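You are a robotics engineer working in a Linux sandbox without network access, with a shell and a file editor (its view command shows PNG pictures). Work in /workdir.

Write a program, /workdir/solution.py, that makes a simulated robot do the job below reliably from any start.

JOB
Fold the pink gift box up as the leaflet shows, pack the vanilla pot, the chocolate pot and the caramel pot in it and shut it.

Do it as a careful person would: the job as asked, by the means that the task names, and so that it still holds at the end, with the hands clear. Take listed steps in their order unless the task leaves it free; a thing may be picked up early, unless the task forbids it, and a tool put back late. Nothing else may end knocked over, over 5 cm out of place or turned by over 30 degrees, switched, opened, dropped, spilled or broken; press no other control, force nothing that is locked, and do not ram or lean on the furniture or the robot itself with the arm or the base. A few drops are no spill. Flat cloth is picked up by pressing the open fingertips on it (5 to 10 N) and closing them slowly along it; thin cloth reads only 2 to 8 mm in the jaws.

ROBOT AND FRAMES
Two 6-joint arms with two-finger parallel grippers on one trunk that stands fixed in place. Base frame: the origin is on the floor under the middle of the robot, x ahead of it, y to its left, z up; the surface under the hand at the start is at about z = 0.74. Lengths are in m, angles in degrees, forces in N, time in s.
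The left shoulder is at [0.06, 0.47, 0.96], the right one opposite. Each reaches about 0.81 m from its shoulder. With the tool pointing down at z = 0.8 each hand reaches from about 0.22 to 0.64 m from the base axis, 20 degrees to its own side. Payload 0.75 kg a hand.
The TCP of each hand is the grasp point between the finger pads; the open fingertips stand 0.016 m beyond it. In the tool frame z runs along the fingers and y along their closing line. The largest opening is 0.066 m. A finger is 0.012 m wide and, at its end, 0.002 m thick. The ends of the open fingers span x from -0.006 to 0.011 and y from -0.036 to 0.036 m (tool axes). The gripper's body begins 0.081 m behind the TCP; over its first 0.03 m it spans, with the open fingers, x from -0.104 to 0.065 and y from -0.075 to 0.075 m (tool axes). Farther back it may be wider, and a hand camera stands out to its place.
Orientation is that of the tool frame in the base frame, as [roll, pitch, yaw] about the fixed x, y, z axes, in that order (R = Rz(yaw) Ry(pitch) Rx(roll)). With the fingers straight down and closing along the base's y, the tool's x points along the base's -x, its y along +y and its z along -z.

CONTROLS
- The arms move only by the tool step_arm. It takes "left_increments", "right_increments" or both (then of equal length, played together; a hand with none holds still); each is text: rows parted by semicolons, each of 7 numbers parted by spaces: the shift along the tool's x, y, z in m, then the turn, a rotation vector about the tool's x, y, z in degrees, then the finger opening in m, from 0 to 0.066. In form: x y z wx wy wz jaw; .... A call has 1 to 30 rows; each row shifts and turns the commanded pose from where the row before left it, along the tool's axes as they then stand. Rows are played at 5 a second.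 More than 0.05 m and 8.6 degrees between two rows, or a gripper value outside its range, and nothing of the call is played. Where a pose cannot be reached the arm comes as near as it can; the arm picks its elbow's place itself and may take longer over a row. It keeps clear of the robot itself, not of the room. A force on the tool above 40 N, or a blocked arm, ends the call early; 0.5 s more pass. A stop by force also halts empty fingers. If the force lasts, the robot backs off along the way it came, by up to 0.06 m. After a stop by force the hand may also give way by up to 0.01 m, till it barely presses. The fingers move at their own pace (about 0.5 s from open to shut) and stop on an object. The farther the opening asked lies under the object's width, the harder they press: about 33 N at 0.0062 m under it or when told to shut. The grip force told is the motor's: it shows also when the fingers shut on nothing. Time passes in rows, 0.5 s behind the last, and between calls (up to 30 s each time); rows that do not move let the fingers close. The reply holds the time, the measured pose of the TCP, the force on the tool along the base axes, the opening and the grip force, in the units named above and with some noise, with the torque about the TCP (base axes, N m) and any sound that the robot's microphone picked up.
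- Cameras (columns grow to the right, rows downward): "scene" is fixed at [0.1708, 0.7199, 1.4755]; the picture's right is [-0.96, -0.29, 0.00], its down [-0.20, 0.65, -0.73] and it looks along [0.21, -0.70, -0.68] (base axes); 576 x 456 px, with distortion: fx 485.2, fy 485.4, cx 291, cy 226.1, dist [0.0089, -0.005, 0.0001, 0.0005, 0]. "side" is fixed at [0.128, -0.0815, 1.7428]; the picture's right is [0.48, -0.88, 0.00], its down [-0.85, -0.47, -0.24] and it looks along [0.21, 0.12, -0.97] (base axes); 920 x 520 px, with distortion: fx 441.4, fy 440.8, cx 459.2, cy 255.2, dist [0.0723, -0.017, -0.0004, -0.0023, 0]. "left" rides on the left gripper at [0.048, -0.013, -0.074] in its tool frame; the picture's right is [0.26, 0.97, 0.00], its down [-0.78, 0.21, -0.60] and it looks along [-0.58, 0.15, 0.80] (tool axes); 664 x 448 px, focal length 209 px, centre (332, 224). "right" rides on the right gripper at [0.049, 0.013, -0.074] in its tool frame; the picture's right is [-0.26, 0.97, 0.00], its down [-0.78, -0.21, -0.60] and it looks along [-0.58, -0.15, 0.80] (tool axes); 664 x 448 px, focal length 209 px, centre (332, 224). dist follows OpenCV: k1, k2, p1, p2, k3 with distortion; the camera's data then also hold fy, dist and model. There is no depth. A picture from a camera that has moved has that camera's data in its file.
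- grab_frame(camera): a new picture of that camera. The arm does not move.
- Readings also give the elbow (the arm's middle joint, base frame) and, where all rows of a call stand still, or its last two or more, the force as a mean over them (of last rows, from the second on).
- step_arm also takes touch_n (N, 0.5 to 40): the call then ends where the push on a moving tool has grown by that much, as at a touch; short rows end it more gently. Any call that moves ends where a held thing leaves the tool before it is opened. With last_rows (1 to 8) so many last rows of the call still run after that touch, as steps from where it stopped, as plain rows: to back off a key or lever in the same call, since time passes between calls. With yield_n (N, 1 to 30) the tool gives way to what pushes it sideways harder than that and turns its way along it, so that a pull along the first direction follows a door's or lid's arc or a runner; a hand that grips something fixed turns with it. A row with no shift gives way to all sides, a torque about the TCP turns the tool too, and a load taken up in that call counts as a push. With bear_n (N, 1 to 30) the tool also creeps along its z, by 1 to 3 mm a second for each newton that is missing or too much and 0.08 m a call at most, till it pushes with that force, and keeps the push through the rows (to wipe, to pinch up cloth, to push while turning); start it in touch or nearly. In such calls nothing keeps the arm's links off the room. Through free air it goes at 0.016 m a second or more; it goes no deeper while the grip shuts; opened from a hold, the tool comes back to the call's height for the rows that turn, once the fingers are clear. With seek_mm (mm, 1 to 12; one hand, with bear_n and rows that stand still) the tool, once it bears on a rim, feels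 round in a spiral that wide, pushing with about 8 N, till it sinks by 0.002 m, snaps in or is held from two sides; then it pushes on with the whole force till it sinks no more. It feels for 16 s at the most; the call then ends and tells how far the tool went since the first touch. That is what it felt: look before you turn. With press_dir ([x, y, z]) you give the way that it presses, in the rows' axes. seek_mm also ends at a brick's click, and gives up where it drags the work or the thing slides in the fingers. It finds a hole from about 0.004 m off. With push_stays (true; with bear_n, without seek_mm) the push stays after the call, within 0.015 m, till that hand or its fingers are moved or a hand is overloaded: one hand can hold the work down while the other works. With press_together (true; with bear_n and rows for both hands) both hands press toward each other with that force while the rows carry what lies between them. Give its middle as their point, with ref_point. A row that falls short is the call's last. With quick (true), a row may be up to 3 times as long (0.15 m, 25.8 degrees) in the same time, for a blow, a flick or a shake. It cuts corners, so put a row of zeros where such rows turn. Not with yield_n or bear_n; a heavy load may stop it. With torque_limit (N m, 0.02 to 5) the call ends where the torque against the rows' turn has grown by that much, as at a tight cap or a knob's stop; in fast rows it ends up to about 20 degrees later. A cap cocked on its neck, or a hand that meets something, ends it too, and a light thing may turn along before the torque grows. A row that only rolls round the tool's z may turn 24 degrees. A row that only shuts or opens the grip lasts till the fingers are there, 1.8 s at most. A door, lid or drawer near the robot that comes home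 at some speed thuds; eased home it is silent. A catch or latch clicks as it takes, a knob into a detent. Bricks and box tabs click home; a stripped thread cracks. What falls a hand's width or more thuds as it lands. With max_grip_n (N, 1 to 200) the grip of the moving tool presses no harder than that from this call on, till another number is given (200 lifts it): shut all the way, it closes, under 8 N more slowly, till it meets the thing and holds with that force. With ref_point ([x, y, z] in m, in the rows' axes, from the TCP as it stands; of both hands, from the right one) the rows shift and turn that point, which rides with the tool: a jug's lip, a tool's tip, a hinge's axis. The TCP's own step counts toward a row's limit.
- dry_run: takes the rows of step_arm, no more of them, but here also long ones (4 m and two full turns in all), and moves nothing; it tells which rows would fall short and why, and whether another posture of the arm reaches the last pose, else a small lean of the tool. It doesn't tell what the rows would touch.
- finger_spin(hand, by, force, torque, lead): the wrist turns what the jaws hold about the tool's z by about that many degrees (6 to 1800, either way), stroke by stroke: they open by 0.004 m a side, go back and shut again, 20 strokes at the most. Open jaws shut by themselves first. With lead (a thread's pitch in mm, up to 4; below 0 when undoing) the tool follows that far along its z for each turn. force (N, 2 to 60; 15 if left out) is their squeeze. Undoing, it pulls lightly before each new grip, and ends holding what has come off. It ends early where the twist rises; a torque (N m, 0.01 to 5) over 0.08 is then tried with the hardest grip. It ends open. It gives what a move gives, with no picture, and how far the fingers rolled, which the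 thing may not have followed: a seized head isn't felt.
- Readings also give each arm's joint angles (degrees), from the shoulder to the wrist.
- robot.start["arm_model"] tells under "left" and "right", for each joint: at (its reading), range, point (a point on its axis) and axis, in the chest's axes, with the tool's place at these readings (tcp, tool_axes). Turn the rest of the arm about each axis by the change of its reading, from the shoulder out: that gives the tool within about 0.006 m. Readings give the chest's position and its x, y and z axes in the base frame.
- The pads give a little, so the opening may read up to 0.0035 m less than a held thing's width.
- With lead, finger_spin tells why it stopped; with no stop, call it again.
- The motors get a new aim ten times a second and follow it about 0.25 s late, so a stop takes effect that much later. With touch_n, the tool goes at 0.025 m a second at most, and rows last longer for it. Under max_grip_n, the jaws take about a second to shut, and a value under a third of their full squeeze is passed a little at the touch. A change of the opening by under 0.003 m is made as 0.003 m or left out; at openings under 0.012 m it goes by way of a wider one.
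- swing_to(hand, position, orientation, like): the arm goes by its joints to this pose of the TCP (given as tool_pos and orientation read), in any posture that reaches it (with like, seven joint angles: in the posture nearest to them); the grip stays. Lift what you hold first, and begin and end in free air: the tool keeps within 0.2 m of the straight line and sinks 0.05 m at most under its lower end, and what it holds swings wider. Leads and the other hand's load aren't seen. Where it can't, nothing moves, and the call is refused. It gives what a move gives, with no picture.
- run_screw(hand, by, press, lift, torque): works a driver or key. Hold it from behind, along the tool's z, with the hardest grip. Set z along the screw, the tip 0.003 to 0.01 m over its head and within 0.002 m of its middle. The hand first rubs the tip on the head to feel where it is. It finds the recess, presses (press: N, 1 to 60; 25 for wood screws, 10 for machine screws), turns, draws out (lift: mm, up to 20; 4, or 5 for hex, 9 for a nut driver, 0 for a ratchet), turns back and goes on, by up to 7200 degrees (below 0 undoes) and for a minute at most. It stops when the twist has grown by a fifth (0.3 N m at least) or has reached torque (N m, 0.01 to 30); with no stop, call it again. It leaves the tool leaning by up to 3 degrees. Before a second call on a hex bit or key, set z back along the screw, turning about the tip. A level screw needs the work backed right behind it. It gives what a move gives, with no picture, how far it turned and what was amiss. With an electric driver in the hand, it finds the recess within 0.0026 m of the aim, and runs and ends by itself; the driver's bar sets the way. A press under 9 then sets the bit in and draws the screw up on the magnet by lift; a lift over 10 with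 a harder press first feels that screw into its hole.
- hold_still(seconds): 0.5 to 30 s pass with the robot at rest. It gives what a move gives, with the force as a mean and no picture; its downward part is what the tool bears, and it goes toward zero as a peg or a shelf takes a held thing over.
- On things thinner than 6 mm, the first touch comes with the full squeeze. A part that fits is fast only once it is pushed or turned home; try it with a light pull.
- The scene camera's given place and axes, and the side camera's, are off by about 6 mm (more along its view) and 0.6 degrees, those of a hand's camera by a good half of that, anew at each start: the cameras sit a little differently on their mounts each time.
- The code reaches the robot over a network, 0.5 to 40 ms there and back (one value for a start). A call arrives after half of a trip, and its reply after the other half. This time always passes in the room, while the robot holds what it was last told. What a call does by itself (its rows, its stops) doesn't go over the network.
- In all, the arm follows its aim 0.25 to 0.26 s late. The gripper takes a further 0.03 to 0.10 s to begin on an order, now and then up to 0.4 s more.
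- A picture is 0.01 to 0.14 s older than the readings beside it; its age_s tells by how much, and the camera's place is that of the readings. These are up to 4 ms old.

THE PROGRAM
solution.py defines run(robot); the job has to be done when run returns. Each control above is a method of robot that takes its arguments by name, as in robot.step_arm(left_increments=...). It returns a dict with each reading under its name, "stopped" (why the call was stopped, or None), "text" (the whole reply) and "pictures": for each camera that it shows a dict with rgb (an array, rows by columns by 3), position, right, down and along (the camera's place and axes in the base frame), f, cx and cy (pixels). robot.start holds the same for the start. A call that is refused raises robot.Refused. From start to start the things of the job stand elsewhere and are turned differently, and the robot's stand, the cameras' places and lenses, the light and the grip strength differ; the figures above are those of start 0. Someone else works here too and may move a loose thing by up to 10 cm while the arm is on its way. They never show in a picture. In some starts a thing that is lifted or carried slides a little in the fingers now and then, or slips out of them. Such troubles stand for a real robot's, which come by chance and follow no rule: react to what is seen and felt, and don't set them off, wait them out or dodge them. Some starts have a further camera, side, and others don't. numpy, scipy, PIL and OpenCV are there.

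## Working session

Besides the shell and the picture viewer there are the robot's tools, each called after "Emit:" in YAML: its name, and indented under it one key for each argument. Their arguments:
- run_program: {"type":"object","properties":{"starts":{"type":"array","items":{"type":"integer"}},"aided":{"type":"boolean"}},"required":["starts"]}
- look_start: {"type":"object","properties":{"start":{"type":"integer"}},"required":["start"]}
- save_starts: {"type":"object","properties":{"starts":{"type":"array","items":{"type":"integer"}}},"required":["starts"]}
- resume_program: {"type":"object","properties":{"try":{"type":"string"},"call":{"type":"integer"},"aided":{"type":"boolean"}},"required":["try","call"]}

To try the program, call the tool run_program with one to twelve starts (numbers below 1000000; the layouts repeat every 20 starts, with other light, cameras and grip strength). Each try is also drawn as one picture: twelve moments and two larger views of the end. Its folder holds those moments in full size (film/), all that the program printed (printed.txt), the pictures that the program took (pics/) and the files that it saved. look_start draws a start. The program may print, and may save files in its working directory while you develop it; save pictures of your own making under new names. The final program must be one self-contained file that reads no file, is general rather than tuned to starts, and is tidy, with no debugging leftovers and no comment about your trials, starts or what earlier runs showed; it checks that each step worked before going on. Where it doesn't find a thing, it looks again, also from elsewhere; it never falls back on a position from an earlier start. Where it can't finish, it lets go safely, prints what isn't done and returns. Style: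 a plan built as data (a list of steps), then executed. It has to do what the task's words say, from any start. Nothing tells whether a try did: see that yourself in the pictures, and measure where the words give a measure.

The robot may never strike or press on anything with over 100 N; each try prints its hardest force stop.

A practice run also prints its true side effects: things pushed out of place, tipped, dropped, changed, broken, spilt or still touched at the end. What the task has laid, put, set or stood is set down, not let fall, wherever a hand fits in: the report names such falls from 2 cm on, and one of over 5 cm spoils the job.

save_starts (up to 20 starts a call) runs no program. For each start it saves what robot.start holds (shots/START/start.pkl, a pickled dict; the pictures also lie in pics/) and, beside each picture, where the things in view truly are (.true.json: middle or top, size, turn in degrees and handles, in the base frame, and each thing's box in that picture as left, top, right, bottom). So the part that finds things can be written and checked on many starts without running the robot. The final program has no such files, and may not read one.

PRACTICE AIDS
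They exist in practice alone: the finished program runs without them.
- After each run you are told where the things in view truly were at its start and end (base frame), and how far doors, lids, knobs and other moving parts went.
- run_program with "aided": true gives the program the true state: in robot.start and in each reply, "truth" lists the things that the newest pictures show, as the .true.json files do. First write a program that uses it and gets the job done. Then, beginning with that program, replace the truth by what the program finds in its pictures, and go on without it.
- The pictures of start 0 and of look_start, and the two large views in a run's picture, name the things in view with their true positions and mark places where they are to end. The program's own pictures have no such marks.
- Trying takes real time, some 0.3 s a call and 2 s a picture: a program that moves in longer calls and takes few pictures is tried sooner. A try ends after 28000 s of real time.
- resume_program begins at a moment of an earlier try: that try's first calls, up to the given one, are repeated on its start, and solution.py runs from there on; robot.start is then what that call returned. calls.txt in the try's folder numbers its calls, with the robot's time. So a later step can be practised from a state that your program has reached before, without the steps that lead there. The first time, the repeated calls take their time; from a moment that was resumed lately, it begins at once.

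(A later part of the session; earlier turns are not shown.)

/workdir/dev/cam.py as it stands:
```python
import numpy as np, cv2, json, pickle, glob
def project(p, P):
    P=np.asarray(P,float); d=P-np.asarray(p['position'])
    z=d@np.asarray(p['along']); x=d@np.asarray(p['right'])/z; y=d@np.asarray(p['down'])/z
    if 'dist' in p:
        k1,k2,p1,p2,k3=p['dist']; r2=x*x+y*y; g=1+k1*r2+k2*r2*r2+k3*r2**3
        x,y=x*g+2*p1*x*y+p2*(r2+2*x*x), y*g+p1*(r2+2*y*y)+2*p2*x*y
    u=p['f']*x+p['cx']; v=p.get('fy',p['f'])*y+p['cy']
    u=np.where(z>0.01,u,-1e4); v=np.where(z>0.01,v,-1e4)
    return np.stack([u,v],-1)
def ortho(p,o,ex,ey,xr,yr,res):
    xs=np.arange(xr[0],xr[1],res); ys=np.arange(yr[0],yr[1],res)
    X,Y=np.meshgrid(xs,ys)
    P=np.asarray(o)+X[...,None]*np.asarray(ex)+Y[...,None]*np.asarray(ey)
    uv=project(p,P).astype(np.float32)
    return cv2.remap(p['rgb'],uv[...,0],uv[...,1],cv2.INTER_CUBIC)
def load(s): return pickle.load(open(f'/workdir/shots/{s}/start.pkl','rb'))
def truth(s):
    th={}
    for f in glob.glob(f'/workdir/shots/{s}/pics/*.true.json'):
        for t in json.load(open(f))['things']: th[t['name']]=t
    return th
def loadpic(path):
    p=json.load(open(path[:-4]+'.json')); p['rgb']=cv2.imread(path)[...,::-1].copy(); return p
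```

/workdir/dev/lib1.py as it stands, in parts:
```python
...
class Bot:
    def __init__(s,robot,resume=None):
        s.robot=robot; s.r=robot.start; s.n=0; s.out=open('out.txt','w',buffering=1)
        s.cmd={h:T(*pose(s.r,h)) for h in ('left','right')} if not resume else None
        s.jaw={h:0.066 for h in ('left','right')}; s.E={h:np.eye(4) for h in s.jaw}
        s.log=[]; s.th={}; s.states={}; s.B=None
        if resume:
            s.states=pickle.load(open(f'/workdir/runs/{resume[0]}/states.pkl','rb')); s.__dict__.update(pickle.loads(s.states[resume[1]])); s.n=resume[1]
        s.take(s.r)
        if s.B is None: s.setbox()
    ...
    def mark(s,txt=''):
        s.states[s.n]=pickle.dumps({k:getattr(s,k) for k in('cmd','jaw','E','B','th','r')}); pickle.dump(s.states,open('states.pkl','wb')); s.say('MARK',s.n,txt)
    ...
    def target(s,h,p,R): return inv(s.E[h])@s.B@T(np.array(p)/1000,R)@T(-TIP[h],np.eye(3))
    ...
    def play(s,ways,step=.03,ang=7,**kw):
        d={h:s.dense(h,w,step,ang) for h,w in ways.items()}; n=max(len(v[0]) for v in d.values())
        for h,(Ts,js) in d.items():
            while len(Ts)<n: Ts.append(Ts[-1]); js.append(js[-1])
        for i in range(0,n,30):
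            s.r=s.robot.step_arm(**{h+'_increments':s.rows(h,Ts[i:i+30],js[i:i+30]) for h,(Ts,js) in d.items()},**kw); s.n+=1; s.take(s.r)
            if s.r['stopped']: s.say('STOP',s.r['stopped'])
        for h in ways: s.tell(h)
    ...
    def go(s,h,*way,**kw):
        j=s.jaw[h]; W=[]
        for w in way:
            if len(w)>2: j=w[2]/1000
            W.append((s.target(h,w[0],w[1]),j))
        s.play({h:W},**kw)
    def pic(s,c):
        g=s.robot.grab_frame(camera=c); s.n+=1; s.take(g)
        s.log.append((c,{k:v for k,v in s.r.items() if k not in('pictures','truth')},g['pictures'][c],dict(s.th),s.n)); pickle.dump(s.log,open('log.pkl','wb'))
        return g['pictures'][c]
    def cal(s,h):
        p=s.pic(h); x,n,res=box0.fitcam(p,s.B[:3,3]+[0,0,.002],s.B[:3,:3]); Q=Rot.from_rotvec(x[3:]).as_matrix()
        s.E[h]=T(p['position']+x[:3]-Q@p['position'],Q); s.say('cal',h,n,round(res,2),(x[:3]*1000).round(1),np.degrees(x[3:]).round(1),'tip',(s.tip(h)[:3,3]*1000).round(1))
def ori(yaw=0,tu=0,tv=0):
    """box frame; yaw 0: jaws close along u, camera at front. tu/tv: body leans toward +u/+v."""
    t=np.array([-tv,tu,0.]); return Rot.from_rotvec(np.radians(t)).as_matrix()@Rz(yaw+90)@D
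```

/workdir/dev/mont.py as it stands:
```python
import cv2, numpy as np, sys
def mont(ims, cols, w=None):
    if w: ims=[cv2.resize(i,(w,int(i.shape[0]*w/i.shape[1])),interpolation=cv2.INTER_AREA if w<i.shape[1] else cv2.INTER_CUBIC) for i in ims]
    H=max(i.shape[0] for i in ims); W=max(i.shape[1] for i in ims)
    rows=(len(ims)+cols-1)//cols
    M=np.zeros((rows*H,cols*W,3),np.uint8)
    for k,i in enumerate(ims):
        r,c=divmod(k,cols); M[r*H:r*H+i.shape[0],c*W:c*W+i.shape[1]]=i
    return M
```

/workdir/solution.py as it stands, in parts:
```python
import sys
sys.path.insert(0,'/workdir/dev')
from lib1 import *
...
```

Emit:
run_program:
  starts: [0]
  aided: true

```text
start 0: the program ran to its end; ended at 14 s after 13 calls; force stops 0; side effects: gift box is still touched; picture: runs/005_start0/film.png
truly, at the start (base frame, m): pink gift box middle [0.31, 0.139, 0.741], turned -91.0 degrees; vanilla pot middle [0.292, -0.182, 0.771], turned -89.0 degrees; pink gift box inside top [0.314, 0.139, 0.742], turned -91.0 degrees; chocolate pot middle [0.379, -0.161, 0.771], turned -77.0 degrees; caramel pot middle [0.467, -0.141, 0.771], turned -65.0 degrees; pink gift box back wall middle [0.389, 0.137, 0.741], turned to -0.0 degrees (shut 90.0, open 0.0); pink gift box front wall middle [0.231, 0.14, 0.741], turned to 0.0 degrees (shut 90.0, open 0.0); pink gift box left outer wall middle [0.312, 0.273, 0.741], turned to -0.0 degrees (shut 90.0, open 0.0); pink gift box left back ear middle [0.39, 0.263, 0.741], turned to 0.0 degrees (shut 90.0, open 0.0); pink gift box left front ear middle [0.235, 0.266, 0.741], turned to -0.0 degrees (shut 90.0, open 0.0); pink gift box right outer wall middle [0.307, 0.005, 0.741], turned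 to -0.0 degrees (shut 90.0, open 0.0); pink gift box lid middle [0.467, 0.136, 0.741], turned to -0.0 degrees (shut 90.0, open 0.0); pink gift box left wall top middle [0.313, 0.303, 0.741], turned to -0.0 degrees (shut 90.0, open 0.0); pink gift box right back ear middle [0.385, 0.012, 0.741], turned to 0.0 degrees (shut 90.0, open 0.0); pink gift box right front ear middle [0.23, 0.015, 0.741], turned to -0.0 degrees (shut 90.0, open 0.0); pink gift box right wall top middle [0.307, -0.026, 0.741], turned to -0.0 degrees (shut 90.0, open 0.0)
truly, at the end (base frame, m): pink gift box middle [0.31, 0.14, 0.741], turned -91.0 degrees; vanilla pot middle [0.292, -0.182, 0.771], turned -89.0 degrees; pink gift box inside top [0.314, 0.14, 0.742], turned -91.0 degrees; chocolate pot middle [0.379, -0.161, 0.771], turned -77.0 degrees; caramel pot middle [0.467, -0.141, 0.771], turned -65.0 degrees; pink gift box right outer wall middle [0.308, 0.006, 0.741], turned to 0.0 degrees (shut 90.0, open 0.0); pink gift box right front ear middle [0.231, 0.016, 0.741], turned to 0.0 degrees (shut 90.0, open 0.0); pink gift box right wall top middle [0.307, -0.024, 0.741], turned to -0.0 degrees (shut 90.0, open 0.0); pink gift box front wall middle [0.232, 0.141, 0.741], turned to 0.1 degrees (shut 90.0, open 0.0); pink gift box right back ear middle [0.385, 0.013, 0.741], turned to 0.0 degrees (shut 90.0, open 0.0); pink gift box right inner wall middle [0.306, -0.054, 0.741], turned to -0.0 degrees (shut 90.0, open 0.0); pink gift box left front ear middle [0.236, 0.267, 0.741], turned to -0.0 degrees (shut 90.0, open 0.0); pink gift box back wall middle [0.389, 0.138, 0.741], turned to -0.0 degrees (shut 90.0, open 0.0); pink gift box left outer wall middle [0.313, 0.274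, 0.741], turned to 0.0 degrees (shut 90.0, open 0.0); pink gift box left wall top middle [0.314, 0.304, 0.741], turned to -0.0 degrees (shut 90.0, open 0.0); pink gift box right lid wing middle [0.466, 0.018, 0.741], turned to 0.0 degrees (shut 90.0, open 0.0)
truly, parts that move: pink gift box back wall turns from 90 (shut) to 0 (open) degrees: -0 at the start, -0 to -0 on the way, -0 at the end; pink gift box front wall turns from 90 (shut) to 0 (open) degrees: 0 at the start, 0 to 0.1 on the way, 0.1 at the end; pink gift box left outer wall turns from 90 (shut) to 0 (open) degrees: -0 at the start, -0 to -0 on the way, 0 at the end; pink gift box left back ear turns from 90 (shut) to 0 (open) degrees: 0 at the start, 0 to 0 on the way, 0 at the end; pink gift box left front ear turns from 90 (shut) to 0 (open) degrees: -0 at the start, -0 to -0 on the way, -0 at the end; pink gift box right outer wall turns from 90 (shut) to 0 (open) degrees: -0 at the start, -0 to -0 on the way, 0 at the end; pink gift box lid turns from 90 (shut) to 0 (open) degrees: -0 at the start, -0 to -0 on the way, 0 at the end; pink gift box left wall top turns from 90 (shut) to 0 (open) degrees: -0 at the start, -0 to -0 on the way, -0 at the end
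```

```bash
cd /workdir; cat > dev/show.py <<'E'
import sys,glob,cv2,numpy as np,os
sys.path.insert(0,'/workdir/dev')
from mont import mont
# usage: show.py [run|last] cols width idx...
a=sys.argv[1:]; run=sorted(glob.glob('/workdir/runs/*'))[-1] if a[0]=='last' else '/workdir/runs/'+a[0]
fs=sorted(f for f in glob.glob(run+'/pics/*.png') if not os.path.basename(f).startswith('000'))
if len(a)>3:
    if a[3].isalpha(): fs=[f for f in fs if a[3] in f]; a=a[:3]+a[4:]
if len(a)>3: fs=[fs[int(i)] for i in a[3:]]
ims=[]
for f in fs:
    i=cv2.imread(f)
    if 'left' in f or 'right' in f: i=cv2.rotate(i,cv2.ROTATE_180)
    i=np.clip((i/255.)**.8*255,0,255).astype(np.uint8)
    cv2.putText(i,os.path.basename(f)[:-4],(5,20),0,.6,(0,255,0),2); ims.append(i)
cv2.imwrite('/workdir/dev/t.png',mont(ims,int(a[1]),int(a[2]))); print(run,len(fs))
E
cat $(ls -d runs/* | tail -1)/out.txt; python3 dev/show.py last 3 600
```

```text
1 l cmd [-60. -40. 200.] at [-58.6 -38.  198.6] F [6. 4. 1.] j66.0 | [0.31, 0.139, 0.741] -91.0 t0  
2 r cmd [ 80.  -0. 150.] at [ 84.4  -0.  149.8] F [ 6. -4.  1.] j0.0 | [0.31, 0.139, 0.741] -91.0 t0  
3 r cmd [80. -0. 40.] at [78.1  3.7 46.9] F [-1.  1.  2.] j0.0 | [0.31, 0.139, 0.741] -91.0 t0  
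cal right 119 0.26 [ 9.2 -0.5 -2.7] [-0.3  2.  -0.9] tip [79.7 10.6 42.3]
5 r cmd [ 80. -20. -12.] at [ 77.5 -17.8  -3.6] F [ 3. -1.  7.] j0.0 | [0.31, 0.14, 0.741] -91.0 t0  
6 l cmd [-50. -85.  40.] at [-47.6 -78.9  55.8] F [2. 1. 3.] j66.0 | [0.31, 0.14, 0.741] -91.0 t0  
cal left 220 0.22 [-5.2 -3.4  5.9] [-0.9 -1.7 -1.2] tip [-42.2 -82.2  63. ]
8 l cmd [-50. -85.  10.] at [-42.4 -82.   61.4] F [0. 1. 2.] j66.0 | [0.31, 0.14, 0.741] -91.0 t0  
MARK 8 
9 l cmd [-50. -85.   0.] at [-42.  -82.   60.6] F [1. 1. 3.] j66.0 | [0.31, 0.14, 0.741] -91.0 t0  
cal left 214 0.22 [-5.2 -3.3  5.9] [-1.  -1.7 -1.2] tip [-42.  -82.1  60.7]
11 l cmd [-50. -85.  -5.] at [-42.1 -82.3  60.5] F [-0.  1.  3.] j66.0 | [0.31, 0.14, 0.741] -91.0 t0  
cal left 217 0.26 [-5.1 -3.5  6.3] [-0.9 -1.6 -1.2] tip [-42.  -82.2  60.7]
/workdir/runs/005_start0 5
```

View /workdir/dev/t.png

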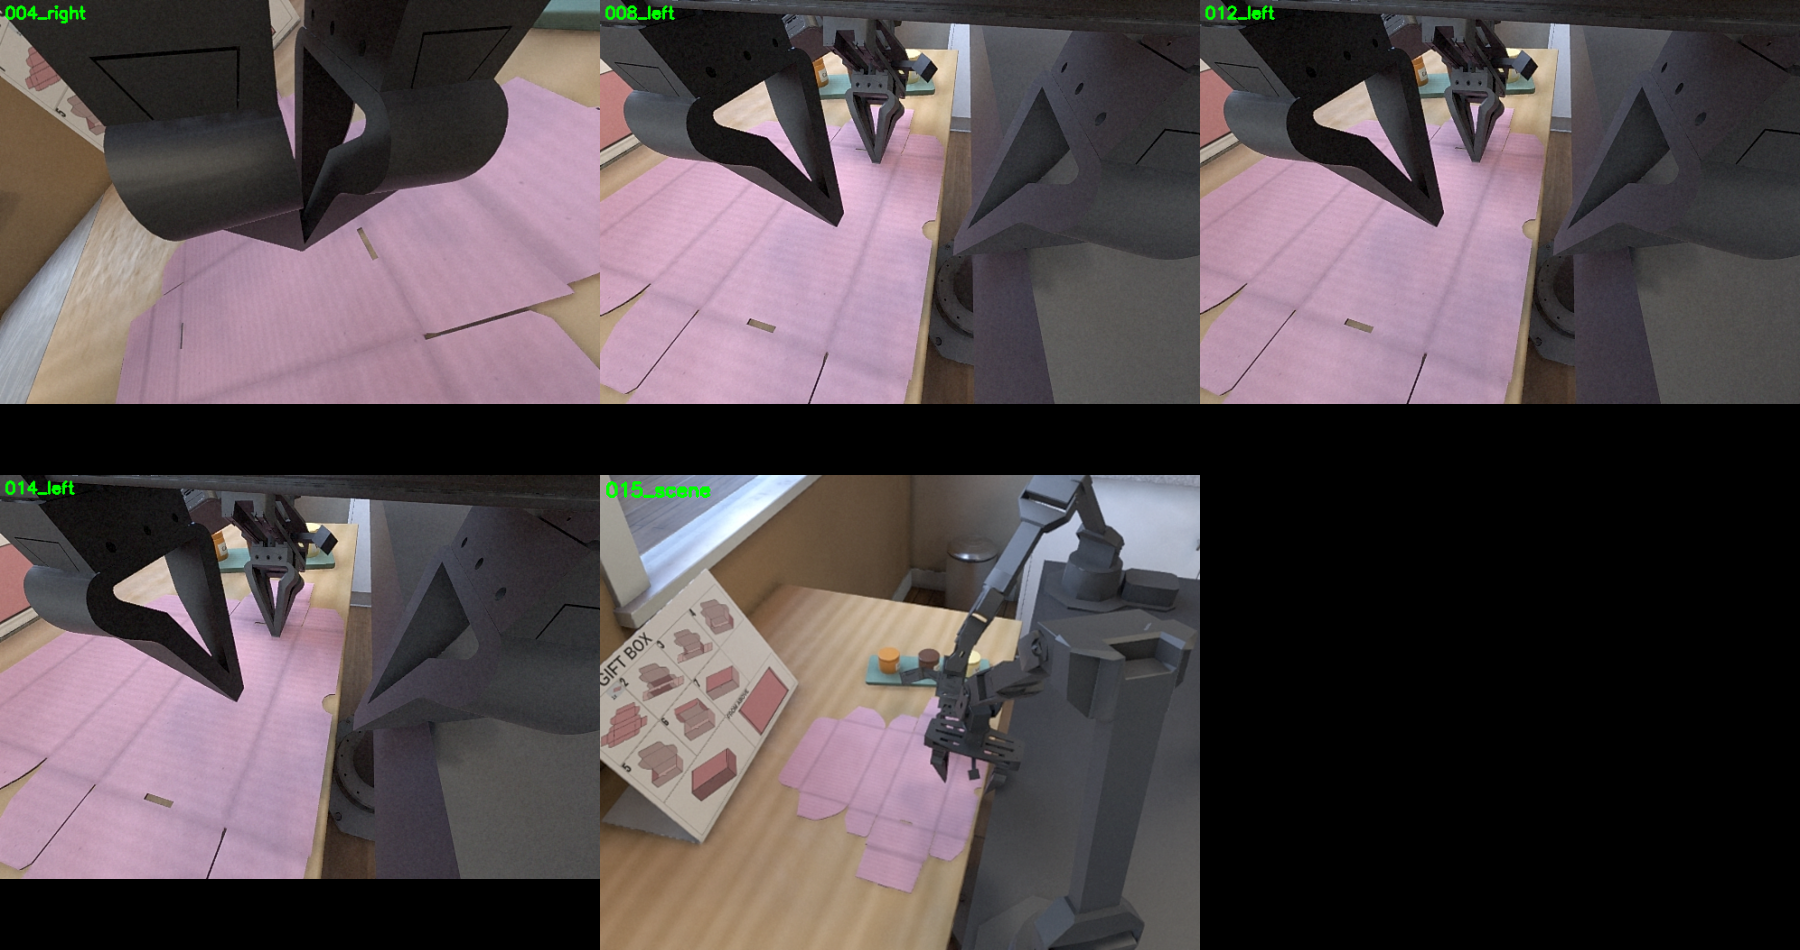

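```bash
cd /workdir/dev; python3 - <<'E'
from cam import *
from mont import mont
ims=[]
for s in range(20):
    d=load(s)
    i=ortho(d['pictures']['side'],[0,0,.74],[0,-1,0],[-1,0,0],(-.55,.35),(-.85,-.05),0.0022)[...,::-1].copy()
    for x in (.2,.4,.6): cv2.line(i,(0,int((.85-x)/.0022)),(500,int((.85-x)/.0022)),(0,255,0))
    cv2.line(i,(250,0),(250,500),(0,255,0))
    cv2.putText(i,str(s),(5,30),0,1,(0,255,0),2); ims.append(i)
cv2.imwrite('t.png',mont(ims,5,380))
E
```

```text
(no output)
```

View /workdir/dev/t.png

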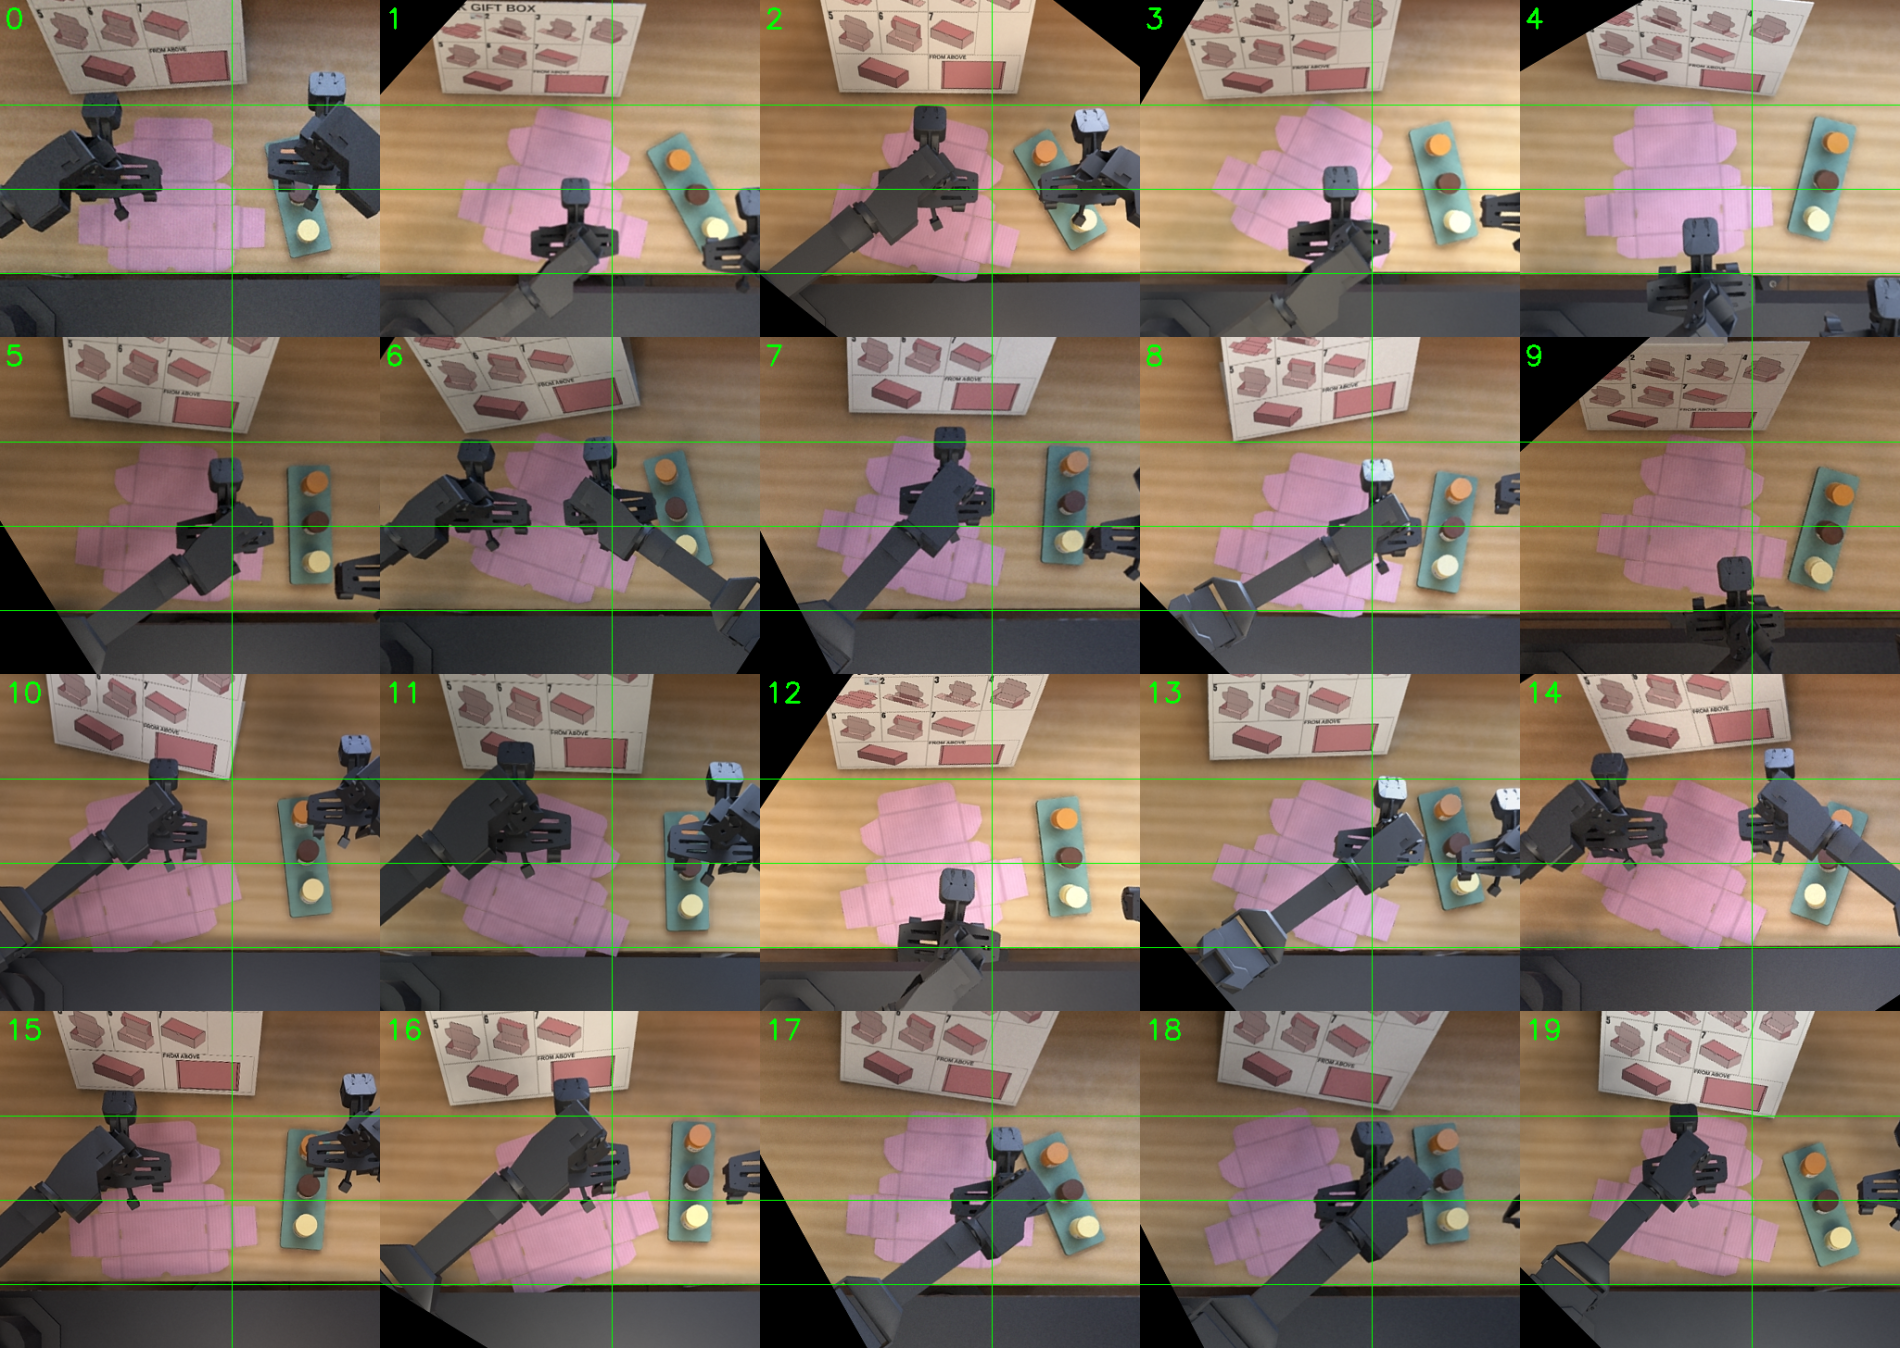

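```bash
cd /workdir; cat > solution.py <<'E'
import sys
sys.path.insert(0,'/workdir/dev')
from lib1 import *
def run(robot):
    b=Bot(robot)
    b.go('left',([-100,0,200],ori(0)))
    RR=ori(0,35,0)
    b.go('right',([80,0,150],RR,0)); b.go('right',([80,0,40],RR,0)); b.cal('right')
    b.go('right',([70,0,10],RR),([70,0,-15],RR),step=.008)
    RL=ori(0,-40)
    b.go('left',([-235,22,120],RL,0),([-235,22,30],RL)); b.cal('left')
    b.go('left',([-235,22,10],RL),step=.01)
    b.go('left',([-235,22,0],RL),step=.005); 
    b.go('left',([-235,22,-5],RL),step=.005); b.cal('left')
    b.mark()
    for u in (-225,-220,-215,-210,-205): b.go('left',([u,22,-5],RL),step=.003)
    b.pic('left')
    for w in (0,5,10,20): b.go('left',([-205,22,w],RL),step=.003)
    b.pic('left')
    b.pic('scene')
E
```

```text
(no output)
```

Emit:
run_program:
  starts: [0]
  aided: true

```text
start 0: the program ran to its end; ended at 22 s after 23 calls; force stops 1, the hardest at 44 N; side effects: gift box is still touched; picture: runs/006_start0/film.png
truly, at the start (base frame, m): pink gift box middle [0.31, 0.139, 0.741], turned -91.0 degrees; vanilla pot middle [0.292, -0.182, 0.771], turned -89.0 degrees; pink gift box inside top [0.314, 0.139, 0.742], turned -91.0 degrees; chocolate pot middle [0.379, -0.161, 0.771], turned -77.0 degrees; caramel pot middle [0.467, -0.141, 0.771], turned -65.0 degrees; pink gift box back wall middle [0.389, 0.137, 0.741], turned to -0.0 degrees (shut 90.0, open 0.0); pink gift box front wall middle [0.231, 0.14, 0.741], turned to 0.0 degrees (shut 90.0, open 0.0); pink gift box left outer wall middle [0.312, 0.273, 0.741], turned to -0.0 degrees (shut 90.0, open 0.0); pink gift box left back ear middle [0.39, 0.263, 0.741], turned to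 0.0 degrees (shut 90.0, open 0.0); pink gift box left front ear middle [0.235, 0.266, 0.741], turned to -0.0 degrees (shut 90.0, open 0.0); pink gift box right outer wall middle [0.307, 0.005, 0.741], turned to -0.0 degrees (shut 90.0, open 0.0); pink gift box lid middle [0.467, 0.136, 0.741], turned to -0.0 degrees (shut 90.0, open 0.0); pink gift box left wall top middle [0.313, 0.303, 0.741], turned to -0.0 degrees (shut 90.0, open 0.0); pink gift box right back ear middle [0.385, 0.012, 0.741], turned to 0.0 degrees (shut 90.0, open 0.0); pink gift box right front ear middle [0.23, 0.015, 0.741], turned to -0.0 degrees (shut 90.0, open 0.0); pink gift box right wall top middle [0.307, -0.026, 0.741], turned to -0.0 degrees (shut 90.0, open 0.0)
truly, at the end (base frame, m): pink gift box middle [0.313, 0.139, 0.741], turned -91.0 degrees; vanilla pot middle [0.292, -0.182, 0.771], turned -89.0 degrees; pink gift box inside top [0.317, 0.139, 0.742], turned -91.0 degrees; chocolate pot middle [0.379, -0.161, 0.771], turned -77.0 degrees; caramel pot middle [0.467, -0.141, 0.771], turned -65.0 degrees; pink gift box left inner wall middle [0.316, 0.333, 0.742], turned to 0.0 degrees (shut 90.0, open 0.0); pink gift box right outer wall middle [0.311, 0.006, 0.741], turned to 0.0 degrees (shut 90.0, open 0.0); pink gift box left wall top middle [0.315, 0.304, 0.742], turned to 0.0 degrees (shut 90.0, open 0.0); pink gift box right wall top middle [0.311, -0.025, 0.741], turned to -0.0 degrees (shut 90.0, open 0.0); pink gift box right front ear middle [0.234, 0.015, 0.741], turned to 0.0 degrees (shut 90.0, open 0.0); pink gift box right back ear middle [0.388, 0.013, 0.741], turned to 0.0 degrees (shut 90.0, open 0.0); pink gift box left outer wall middle [0.315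, 0.273, 0.741], turned to 0.8 degrees (shut 90.0, open 0.0); pink gift box front wall middle [0.234, 0.141, 0.741], turned to 0.1 degrees (shut 90.0, open 0.0); pink gift box back wall middle [0.392, 0.138, 0.741], turned to -0.0 degrees (shut 90.0, open 0.0); pink gift box right inner wall middle [0.31, -0.054, 0.741], turned to -0.0 degrees (shut 90.0, open 0.0); pink gift box left back ear middle [0.392, 0.264, 0.741], turned to 0.2 degrees (shut 90.0, open 0.0)
truly, parts that move: pink gift box back wall turns from 90 (shut) to 0 (open) degrees: -0 at the start, -0 to -0 on the way, -0 at the end; pink gift box front wall turns from 90 (shut) to 0 (open) degrees: 0 at the start, 0 to 0.1 on the way, 0.1 at the end; pink gift box left outer wall turns from 90 (shut) to 0 (open) degrees: -0 at the start, -0 to 0.9 on the way, 0.8 at the end; pink gift box left back ear turns from 90 (shut) to 0 (open) degrees: 0 at the start, 0 to 0.2 on the way, 0.2 at the end; pink gift box left front ear turns from 90 (shut) to 0 (open) degrees: -0 at the start, -0 to -0 on the way, -0 at the end; pink gift box right outer wall turns from 90 (shut) to 0 (open) degrees: -0 at the start, -0 to -0 on the way, 0 at the end; pink gift box lid turns from 90 (shut) to 0 (open) degrees: -0 at the start, -0 to -0 on the way, 0 at the end; pink gift box left wall top turns from 90 (shut) to 0 (open) degrees: -0 at the start, -0 to -0 on the way, 0 at the end
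```

```bash
cd /workdir; cat $(ls -d runs/* | tail -1)/out.txt; python3 dev/show.py last 2 600 -4 -3 -2 -1
```

```text
1 l cmd [-100.   -0.  200.] at [-97.9   1.  198.7] F [6. 5. 1.] j66.0 | [0.31, 0.139, 0.741] -91.0 t0  
2 r cmd [ 80.  -0. 150.] at [ 84.4  -0.2 149.7] F [ 7. -4.  0.] j0.0 | [0.31, 0.139, 0.741] -91.0 t0  
3 r cmd [80. -0. 40.] at [77.9  3.2 46.8] F [-1.  1.  2.] j0.0 | [0.31, 0.139, 0.741] -91.0 t0  
cal right 118 0.2 [ 9.2 -0.5 -2.5] [-0.3  2.  -0.9] tip [79.5 10.1 42.3]
5 r cmd [ 70.  -0. -15.] at [67.9  2.9 -4.2] F [ 8. -3. 12.] j0.0 | [0.312, 0.143, 0.741] -91.0 t0  
6 l cmd [-235.   22.   30.] at [-231.2   24.8   35.8] F [0. 2. 2.] j0.0 | [0.312, 0.144, 0.741] -91.0 t0  
cal left 238 0.12 [-11.9  -4.7   3.5] [ 2.8  0.5 -1.3] tip [-229.3   11.2   36.5]
8 l cmd [-235.   22.   10.] at [-229.9   20.5   11.7] F [-0. -4.  2.] j0.0 | [0.312, 0.144, 0.741] -91.0 t0  
9 l cmd [-235.   22.    0.] at [-229.2   20.1    3.1] F [ 0. -4.  3.] j0.0 | [0.312, 0.144, 0.741] -91.0 t0  
10 l cmd [-235.   22.   -5.] at [-229.5   21.1    1.3] F [-2. -9. 18.] j0.0 | [0.312, 0.144, 0.741] -91.0 t0  
cal left 228 0.1 [-13.1  -4.5   4.1] [ 2.8  0.8 -1.5] tip [-227.8   19.4    1.7]
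MARK 11 
12 l cmd [-225.   22.   -5.] at [-228.1   19.7    1.5] F [-15. -14.  26.] j0.0 | [0.312, 0.144, 0.741] -91.0 t0  
STOP stopped in row 2 (left hand): the force on the tool passed its limit at 44 N (the readings are from after the stop); the commanded pose is now the measured one
13 l cmd [-220.   22.   -5.] at [-226.3   20.     3. ] F [ 1. -2.  4.] j0.0 | [0.313, 0.145, 0.741] -91.0 t0  
14 l cmd [-215.   22.   -5.] at [-224.    21.4    3.2] F [-1.  1.  1.] j0.0 | [0.313, 0.145, 0.741] -91.0 t0  
15 l cmd [-210.   22.   -5.] at [-220.6   22.7    3. ] F [-3.  1.  2.] j0.0 | [0.313, 0.145, 0.741] -91.0 t0  
16 l cmd [-205.   22.   -5.] at [-218.1   23.8    2.5] F [-5.  2.  2.] j0.0 | [0.314, 0.142, 0.741] -91.0 t0  
18 l cmd [-205.   22.   -0.] at [-216.4   21.5    3.2] F [-2.  4. -6.] j0.2 | [0.313, 0.14, 0.741] -91.0 t0  
19 l cmd [-205.   22.    5.] at [-215.1   20.4    7.4] F [ 0.  5. -5.] j0.0 | [0.313, 0.139, 0.741] -91.0 t0 low=1 
20 l cmd [-205.   22.   10.] at [-214.8   20.1   12.8] F [ 0.  5. -5.] j0.0 | [0.313, 0.139, 0.741] -91.0 t0 low=1 
21 l cmd [-205.   22.   20.] at [-214.1   20.7   23.4] F [-1.  4. -6.] j0.0 | [0.313, 0.139, 0.741] -91.0 t0 low=1 
/workdir/runs/006_start0 4
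```

View /workdir/dev/t.png

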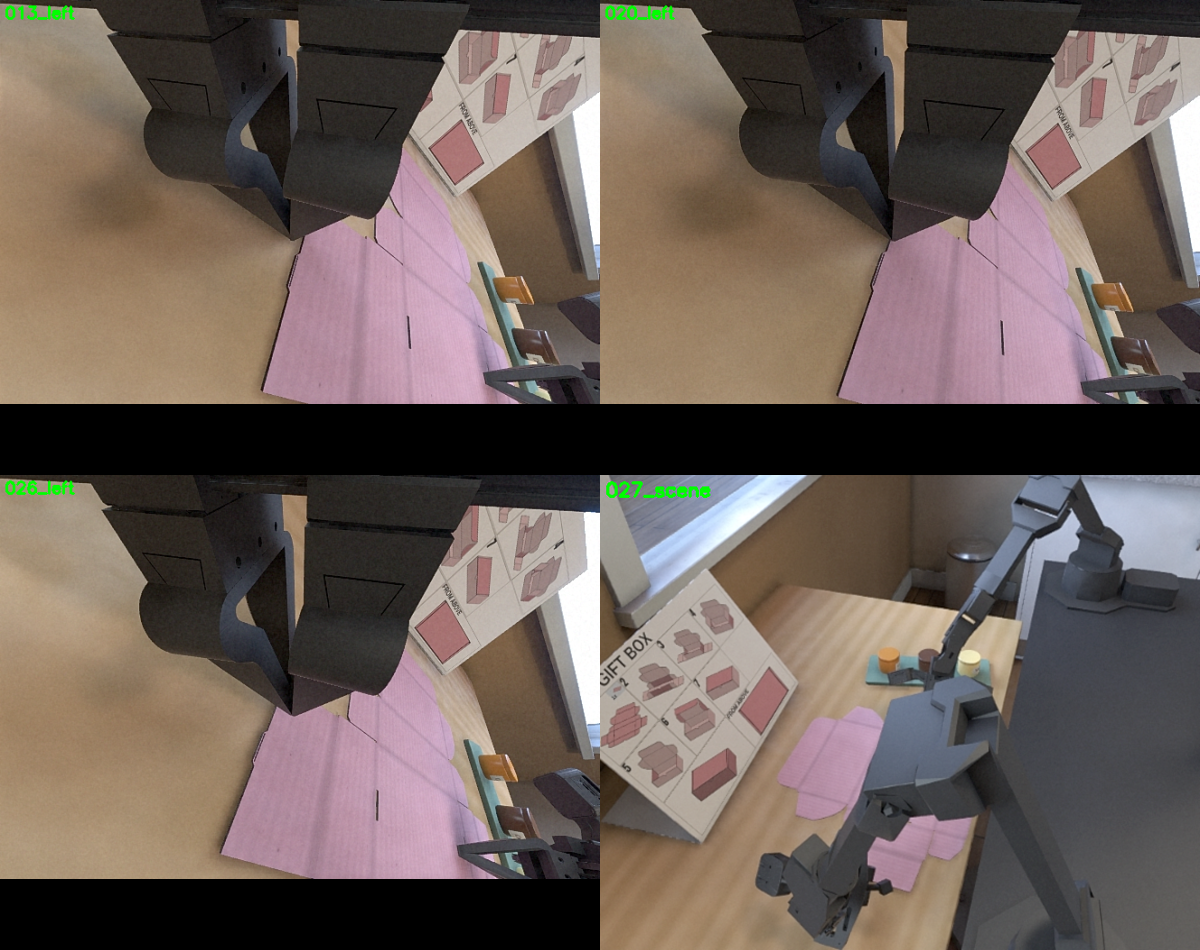

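```bash
cd /workdir; cat > solution.py <<'E'
import sys
sys.path.insert(0,'/workdir/dev')
from lib1 import *
def run(robot):
    b=Bot(robot); rng=np.random.default_rng(1); data=[]
    def rec(tag):
        data.append((tag,{h:b.cmd[h].copy() for h in b.cmd},{k:v for k,v in b.r.items() if k not in('pictures','truth','text')}))
    rec('s')
    for k in range(14):
        pl=np.array([rng.uniform(-250,-80),rng.uniform(-20,150),rng.uniform(60,150)]); Rl=ori(rng.uniform(-90,30),rng.uniform(-30,0),rng.uniform(-10,20))
        pr=np.array([rng.uniform(100,200),rng.uniform(-20,100),rng.uniform(100,150)]); Rr=ori(rng.uniform(-30,90),rng.uniform(20,45),rng.uniform(-10,10))
        for j in range(9):
            if j in(1,2): tag='still'
            elif j: 
                tag='small'; a=rng.choice([1,3,10]); pl=pl+rng.normal(size=3)*a; pr=pr+rng.normal(size=3)*a
                Rl=Rot.from_rotvec(rng.normal(size=3)*a*.003).as_matrix()@Rl; Rr=Rot.from_rotvec(rng.normal(size=3)*a*.003).as_matrix()@Rr
            else: tag='big'
            b.play({'left':[(b.target('left',pl,Rl),.066)],'right':[(b.target('right',pr,Rr),.066)]}); rec(tag)
        if k%4==0:
            for i in range(3): b.r=robot.hold_still(seconds=5); rec('hold')
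    pickle.dump((robot.start['arm_model'],data),open('data.pkl','wb'))
E
```

```text
(no output)
```

Emit:
run_program:
  starts: [0]
  aided: true

```text
start 0: the program ran to its end; ended at 189 s after 138 calls; force stops 0; side effects: none; picture: runs/007_start0/film.png
truly, at the start (base frame, m): pink gift box middle [0.31, 0.139, 0.741], turned -91.0 degrees; vanilla pot middle [0.292, -0.182, 0.771], turned -89.0 degrees; pink gift box inside top [0.314, 0.139, 0.742], turned -91.0 degrees; chocolate pot middle [0.379, -0.161, 0.771], turned -77.0 degrees; caramel pot middle [0.467, -0.141, 0.771], turned -65.0 degrees; pink gift box back wall middle [0.389, 0.137, 0.741], turned to -0.0 degrees (shut 90.0, open 0.0); pink gift box front wall middle [0.231, 0.14, 0.741], turned to 0.0 degrees (shut 90.0, open 0.0); pink gift box left outer wall middle [0.312, 0.273, 0.741], turned to -0.0 degrees (shut 90.0, open 0.0); pink gift box left back ear middle [0.39, 0.263, 0.741], turned to 0.0 degrees (shut 90.0, open 0.0); pink gift box left front ear middle [0.235, 0.266, 0.741], turned to -0.0 degrees (shut 90.0, open 0.0); pink gift box right outer wall middle [0.307, 0.005, 0.741], turned to -0.0 degrees (shut 90.0, open 0.0); pink gift box lid middle [0.467, 0.136, 0.741], turned to -0.0 degrees (shut 90.0, open 0.0); pink gift box left wall top middle [0.313, 0.303, 0.741], turned to -0.0 degrees (shut 90.0, open 0.0); pink gift box right back ear middle [0.385, 0.012, 0.741], turned to 0.0 degrees (shut 90.0, open 0.0); pink gift box right front ear middle [0.23, 0.015, 0.741], turned to -0.0 degrees (shut 90.0, open 0.0); pink gift box right wall top middle [0.307, -0.026, 0.741], turned to -0.0 degrees (shut 90.0, open 0.0)
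truly, at the end (base frame, m): pink gift box middle [0.31, 0.139, 0.741], turned -91.0 degrees; vanilla pot middle [0.292, -0.182, 0.771], turned -89.0 degrees; pink gift box inside top [0.314, 0.139, 0.742], turned -91.0 degrees; chocolate pot middle [0.379, -0.161, 0.771], turned -77.0 degrees; caramel pot middle [0.467, -0.141, 0.771], turned -65.0 degrees; pink gift box left back ear middle [0.39, 0.263, 0.741], turned to 0.0 degrees (shut 90.0, open 0.0); pink gift box left inner wall middle [0.313, 0.333, 0.741], turned to -0.0 degrees (shut 90.0, open 0.0); pink gift box left wall top middle [0.313, 0.303, 0.741], turned to -0.0 degrees (shut 90.0, open 0.0); pink gift box left outer wall middle [0.312, 0.273, 0.741], turned to -0.0 degrees (shut 90.0, open 0.0); pink gift box left lid wing middle [0.47, 0.254, 0.741], turned to 0.0 degrees (shut 90.0, open 0.0); pink gift box right back ear middle [0.385, 0.012, 0.741], turned to 0.0 degrees (shut 90.0, open 0.0); pink gift box right outer wall middle [0.307, 0.005, 0.741], turned to -0.0 degrees (shut 90.0, open 0.0); pink gift box right wall top middle [0.307, -0.026, 0.741], turned to -0.0 degrees (shut 90.0, open 0.0); pink gift box left front ear middle [0.235, 0.266, 0.741], turned to -0.0 degrees (shut 90.0, open 0.0); pink gift box right inner wall middle [0.306, -0.055, 0.741], turned to -0.0 degrees (shut 90.0, open 0.0); pink gift box right lid wing middle [0.466, 0.018, 0.741], turned to 0.0 degrees (shut 90.0, open 0.0)
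truly, parts that move: pink gift box back wall turns from 90 (shut) to 0 (open) degrees: -0 at the start, -0 to -0 on the way, -0 at the end; pink gift box front wall turns from 90 (shut) to 0 (open) degrees: 0 at the start, 0 to 0 on the way, 0 at the end; pink gift box left outer wall turns from 90 (shut) to 0 (open) degrees: -0 at the start, -0 to -0 on the way, -0 at the end; pink gift box left back ear turns from 90 (shut) to 0 (open) degrees: 0 at the start, 0 to 0 on the way, 0 at the end; pink gift box left front ear turns from 90 (shut) to 0 (open) degrees: -0 at the start, -0 to -0 on the way, -0 at the end; pink gift box right outer wall turns from 90 (shut) to 0 (open) degrees: -0 at the start, -0 to -0 on the way, -0 at the end; pink gift box lid turns from 90 (shut) to 0 (open) degrees: -0 at the start, -0 to -0 on the way, -0 at the end; pink gift box left wall top turns from 90 (shut) to 0 (open) degrees: -0 at the start, -0 to -0 on the way, -0 at the end
```

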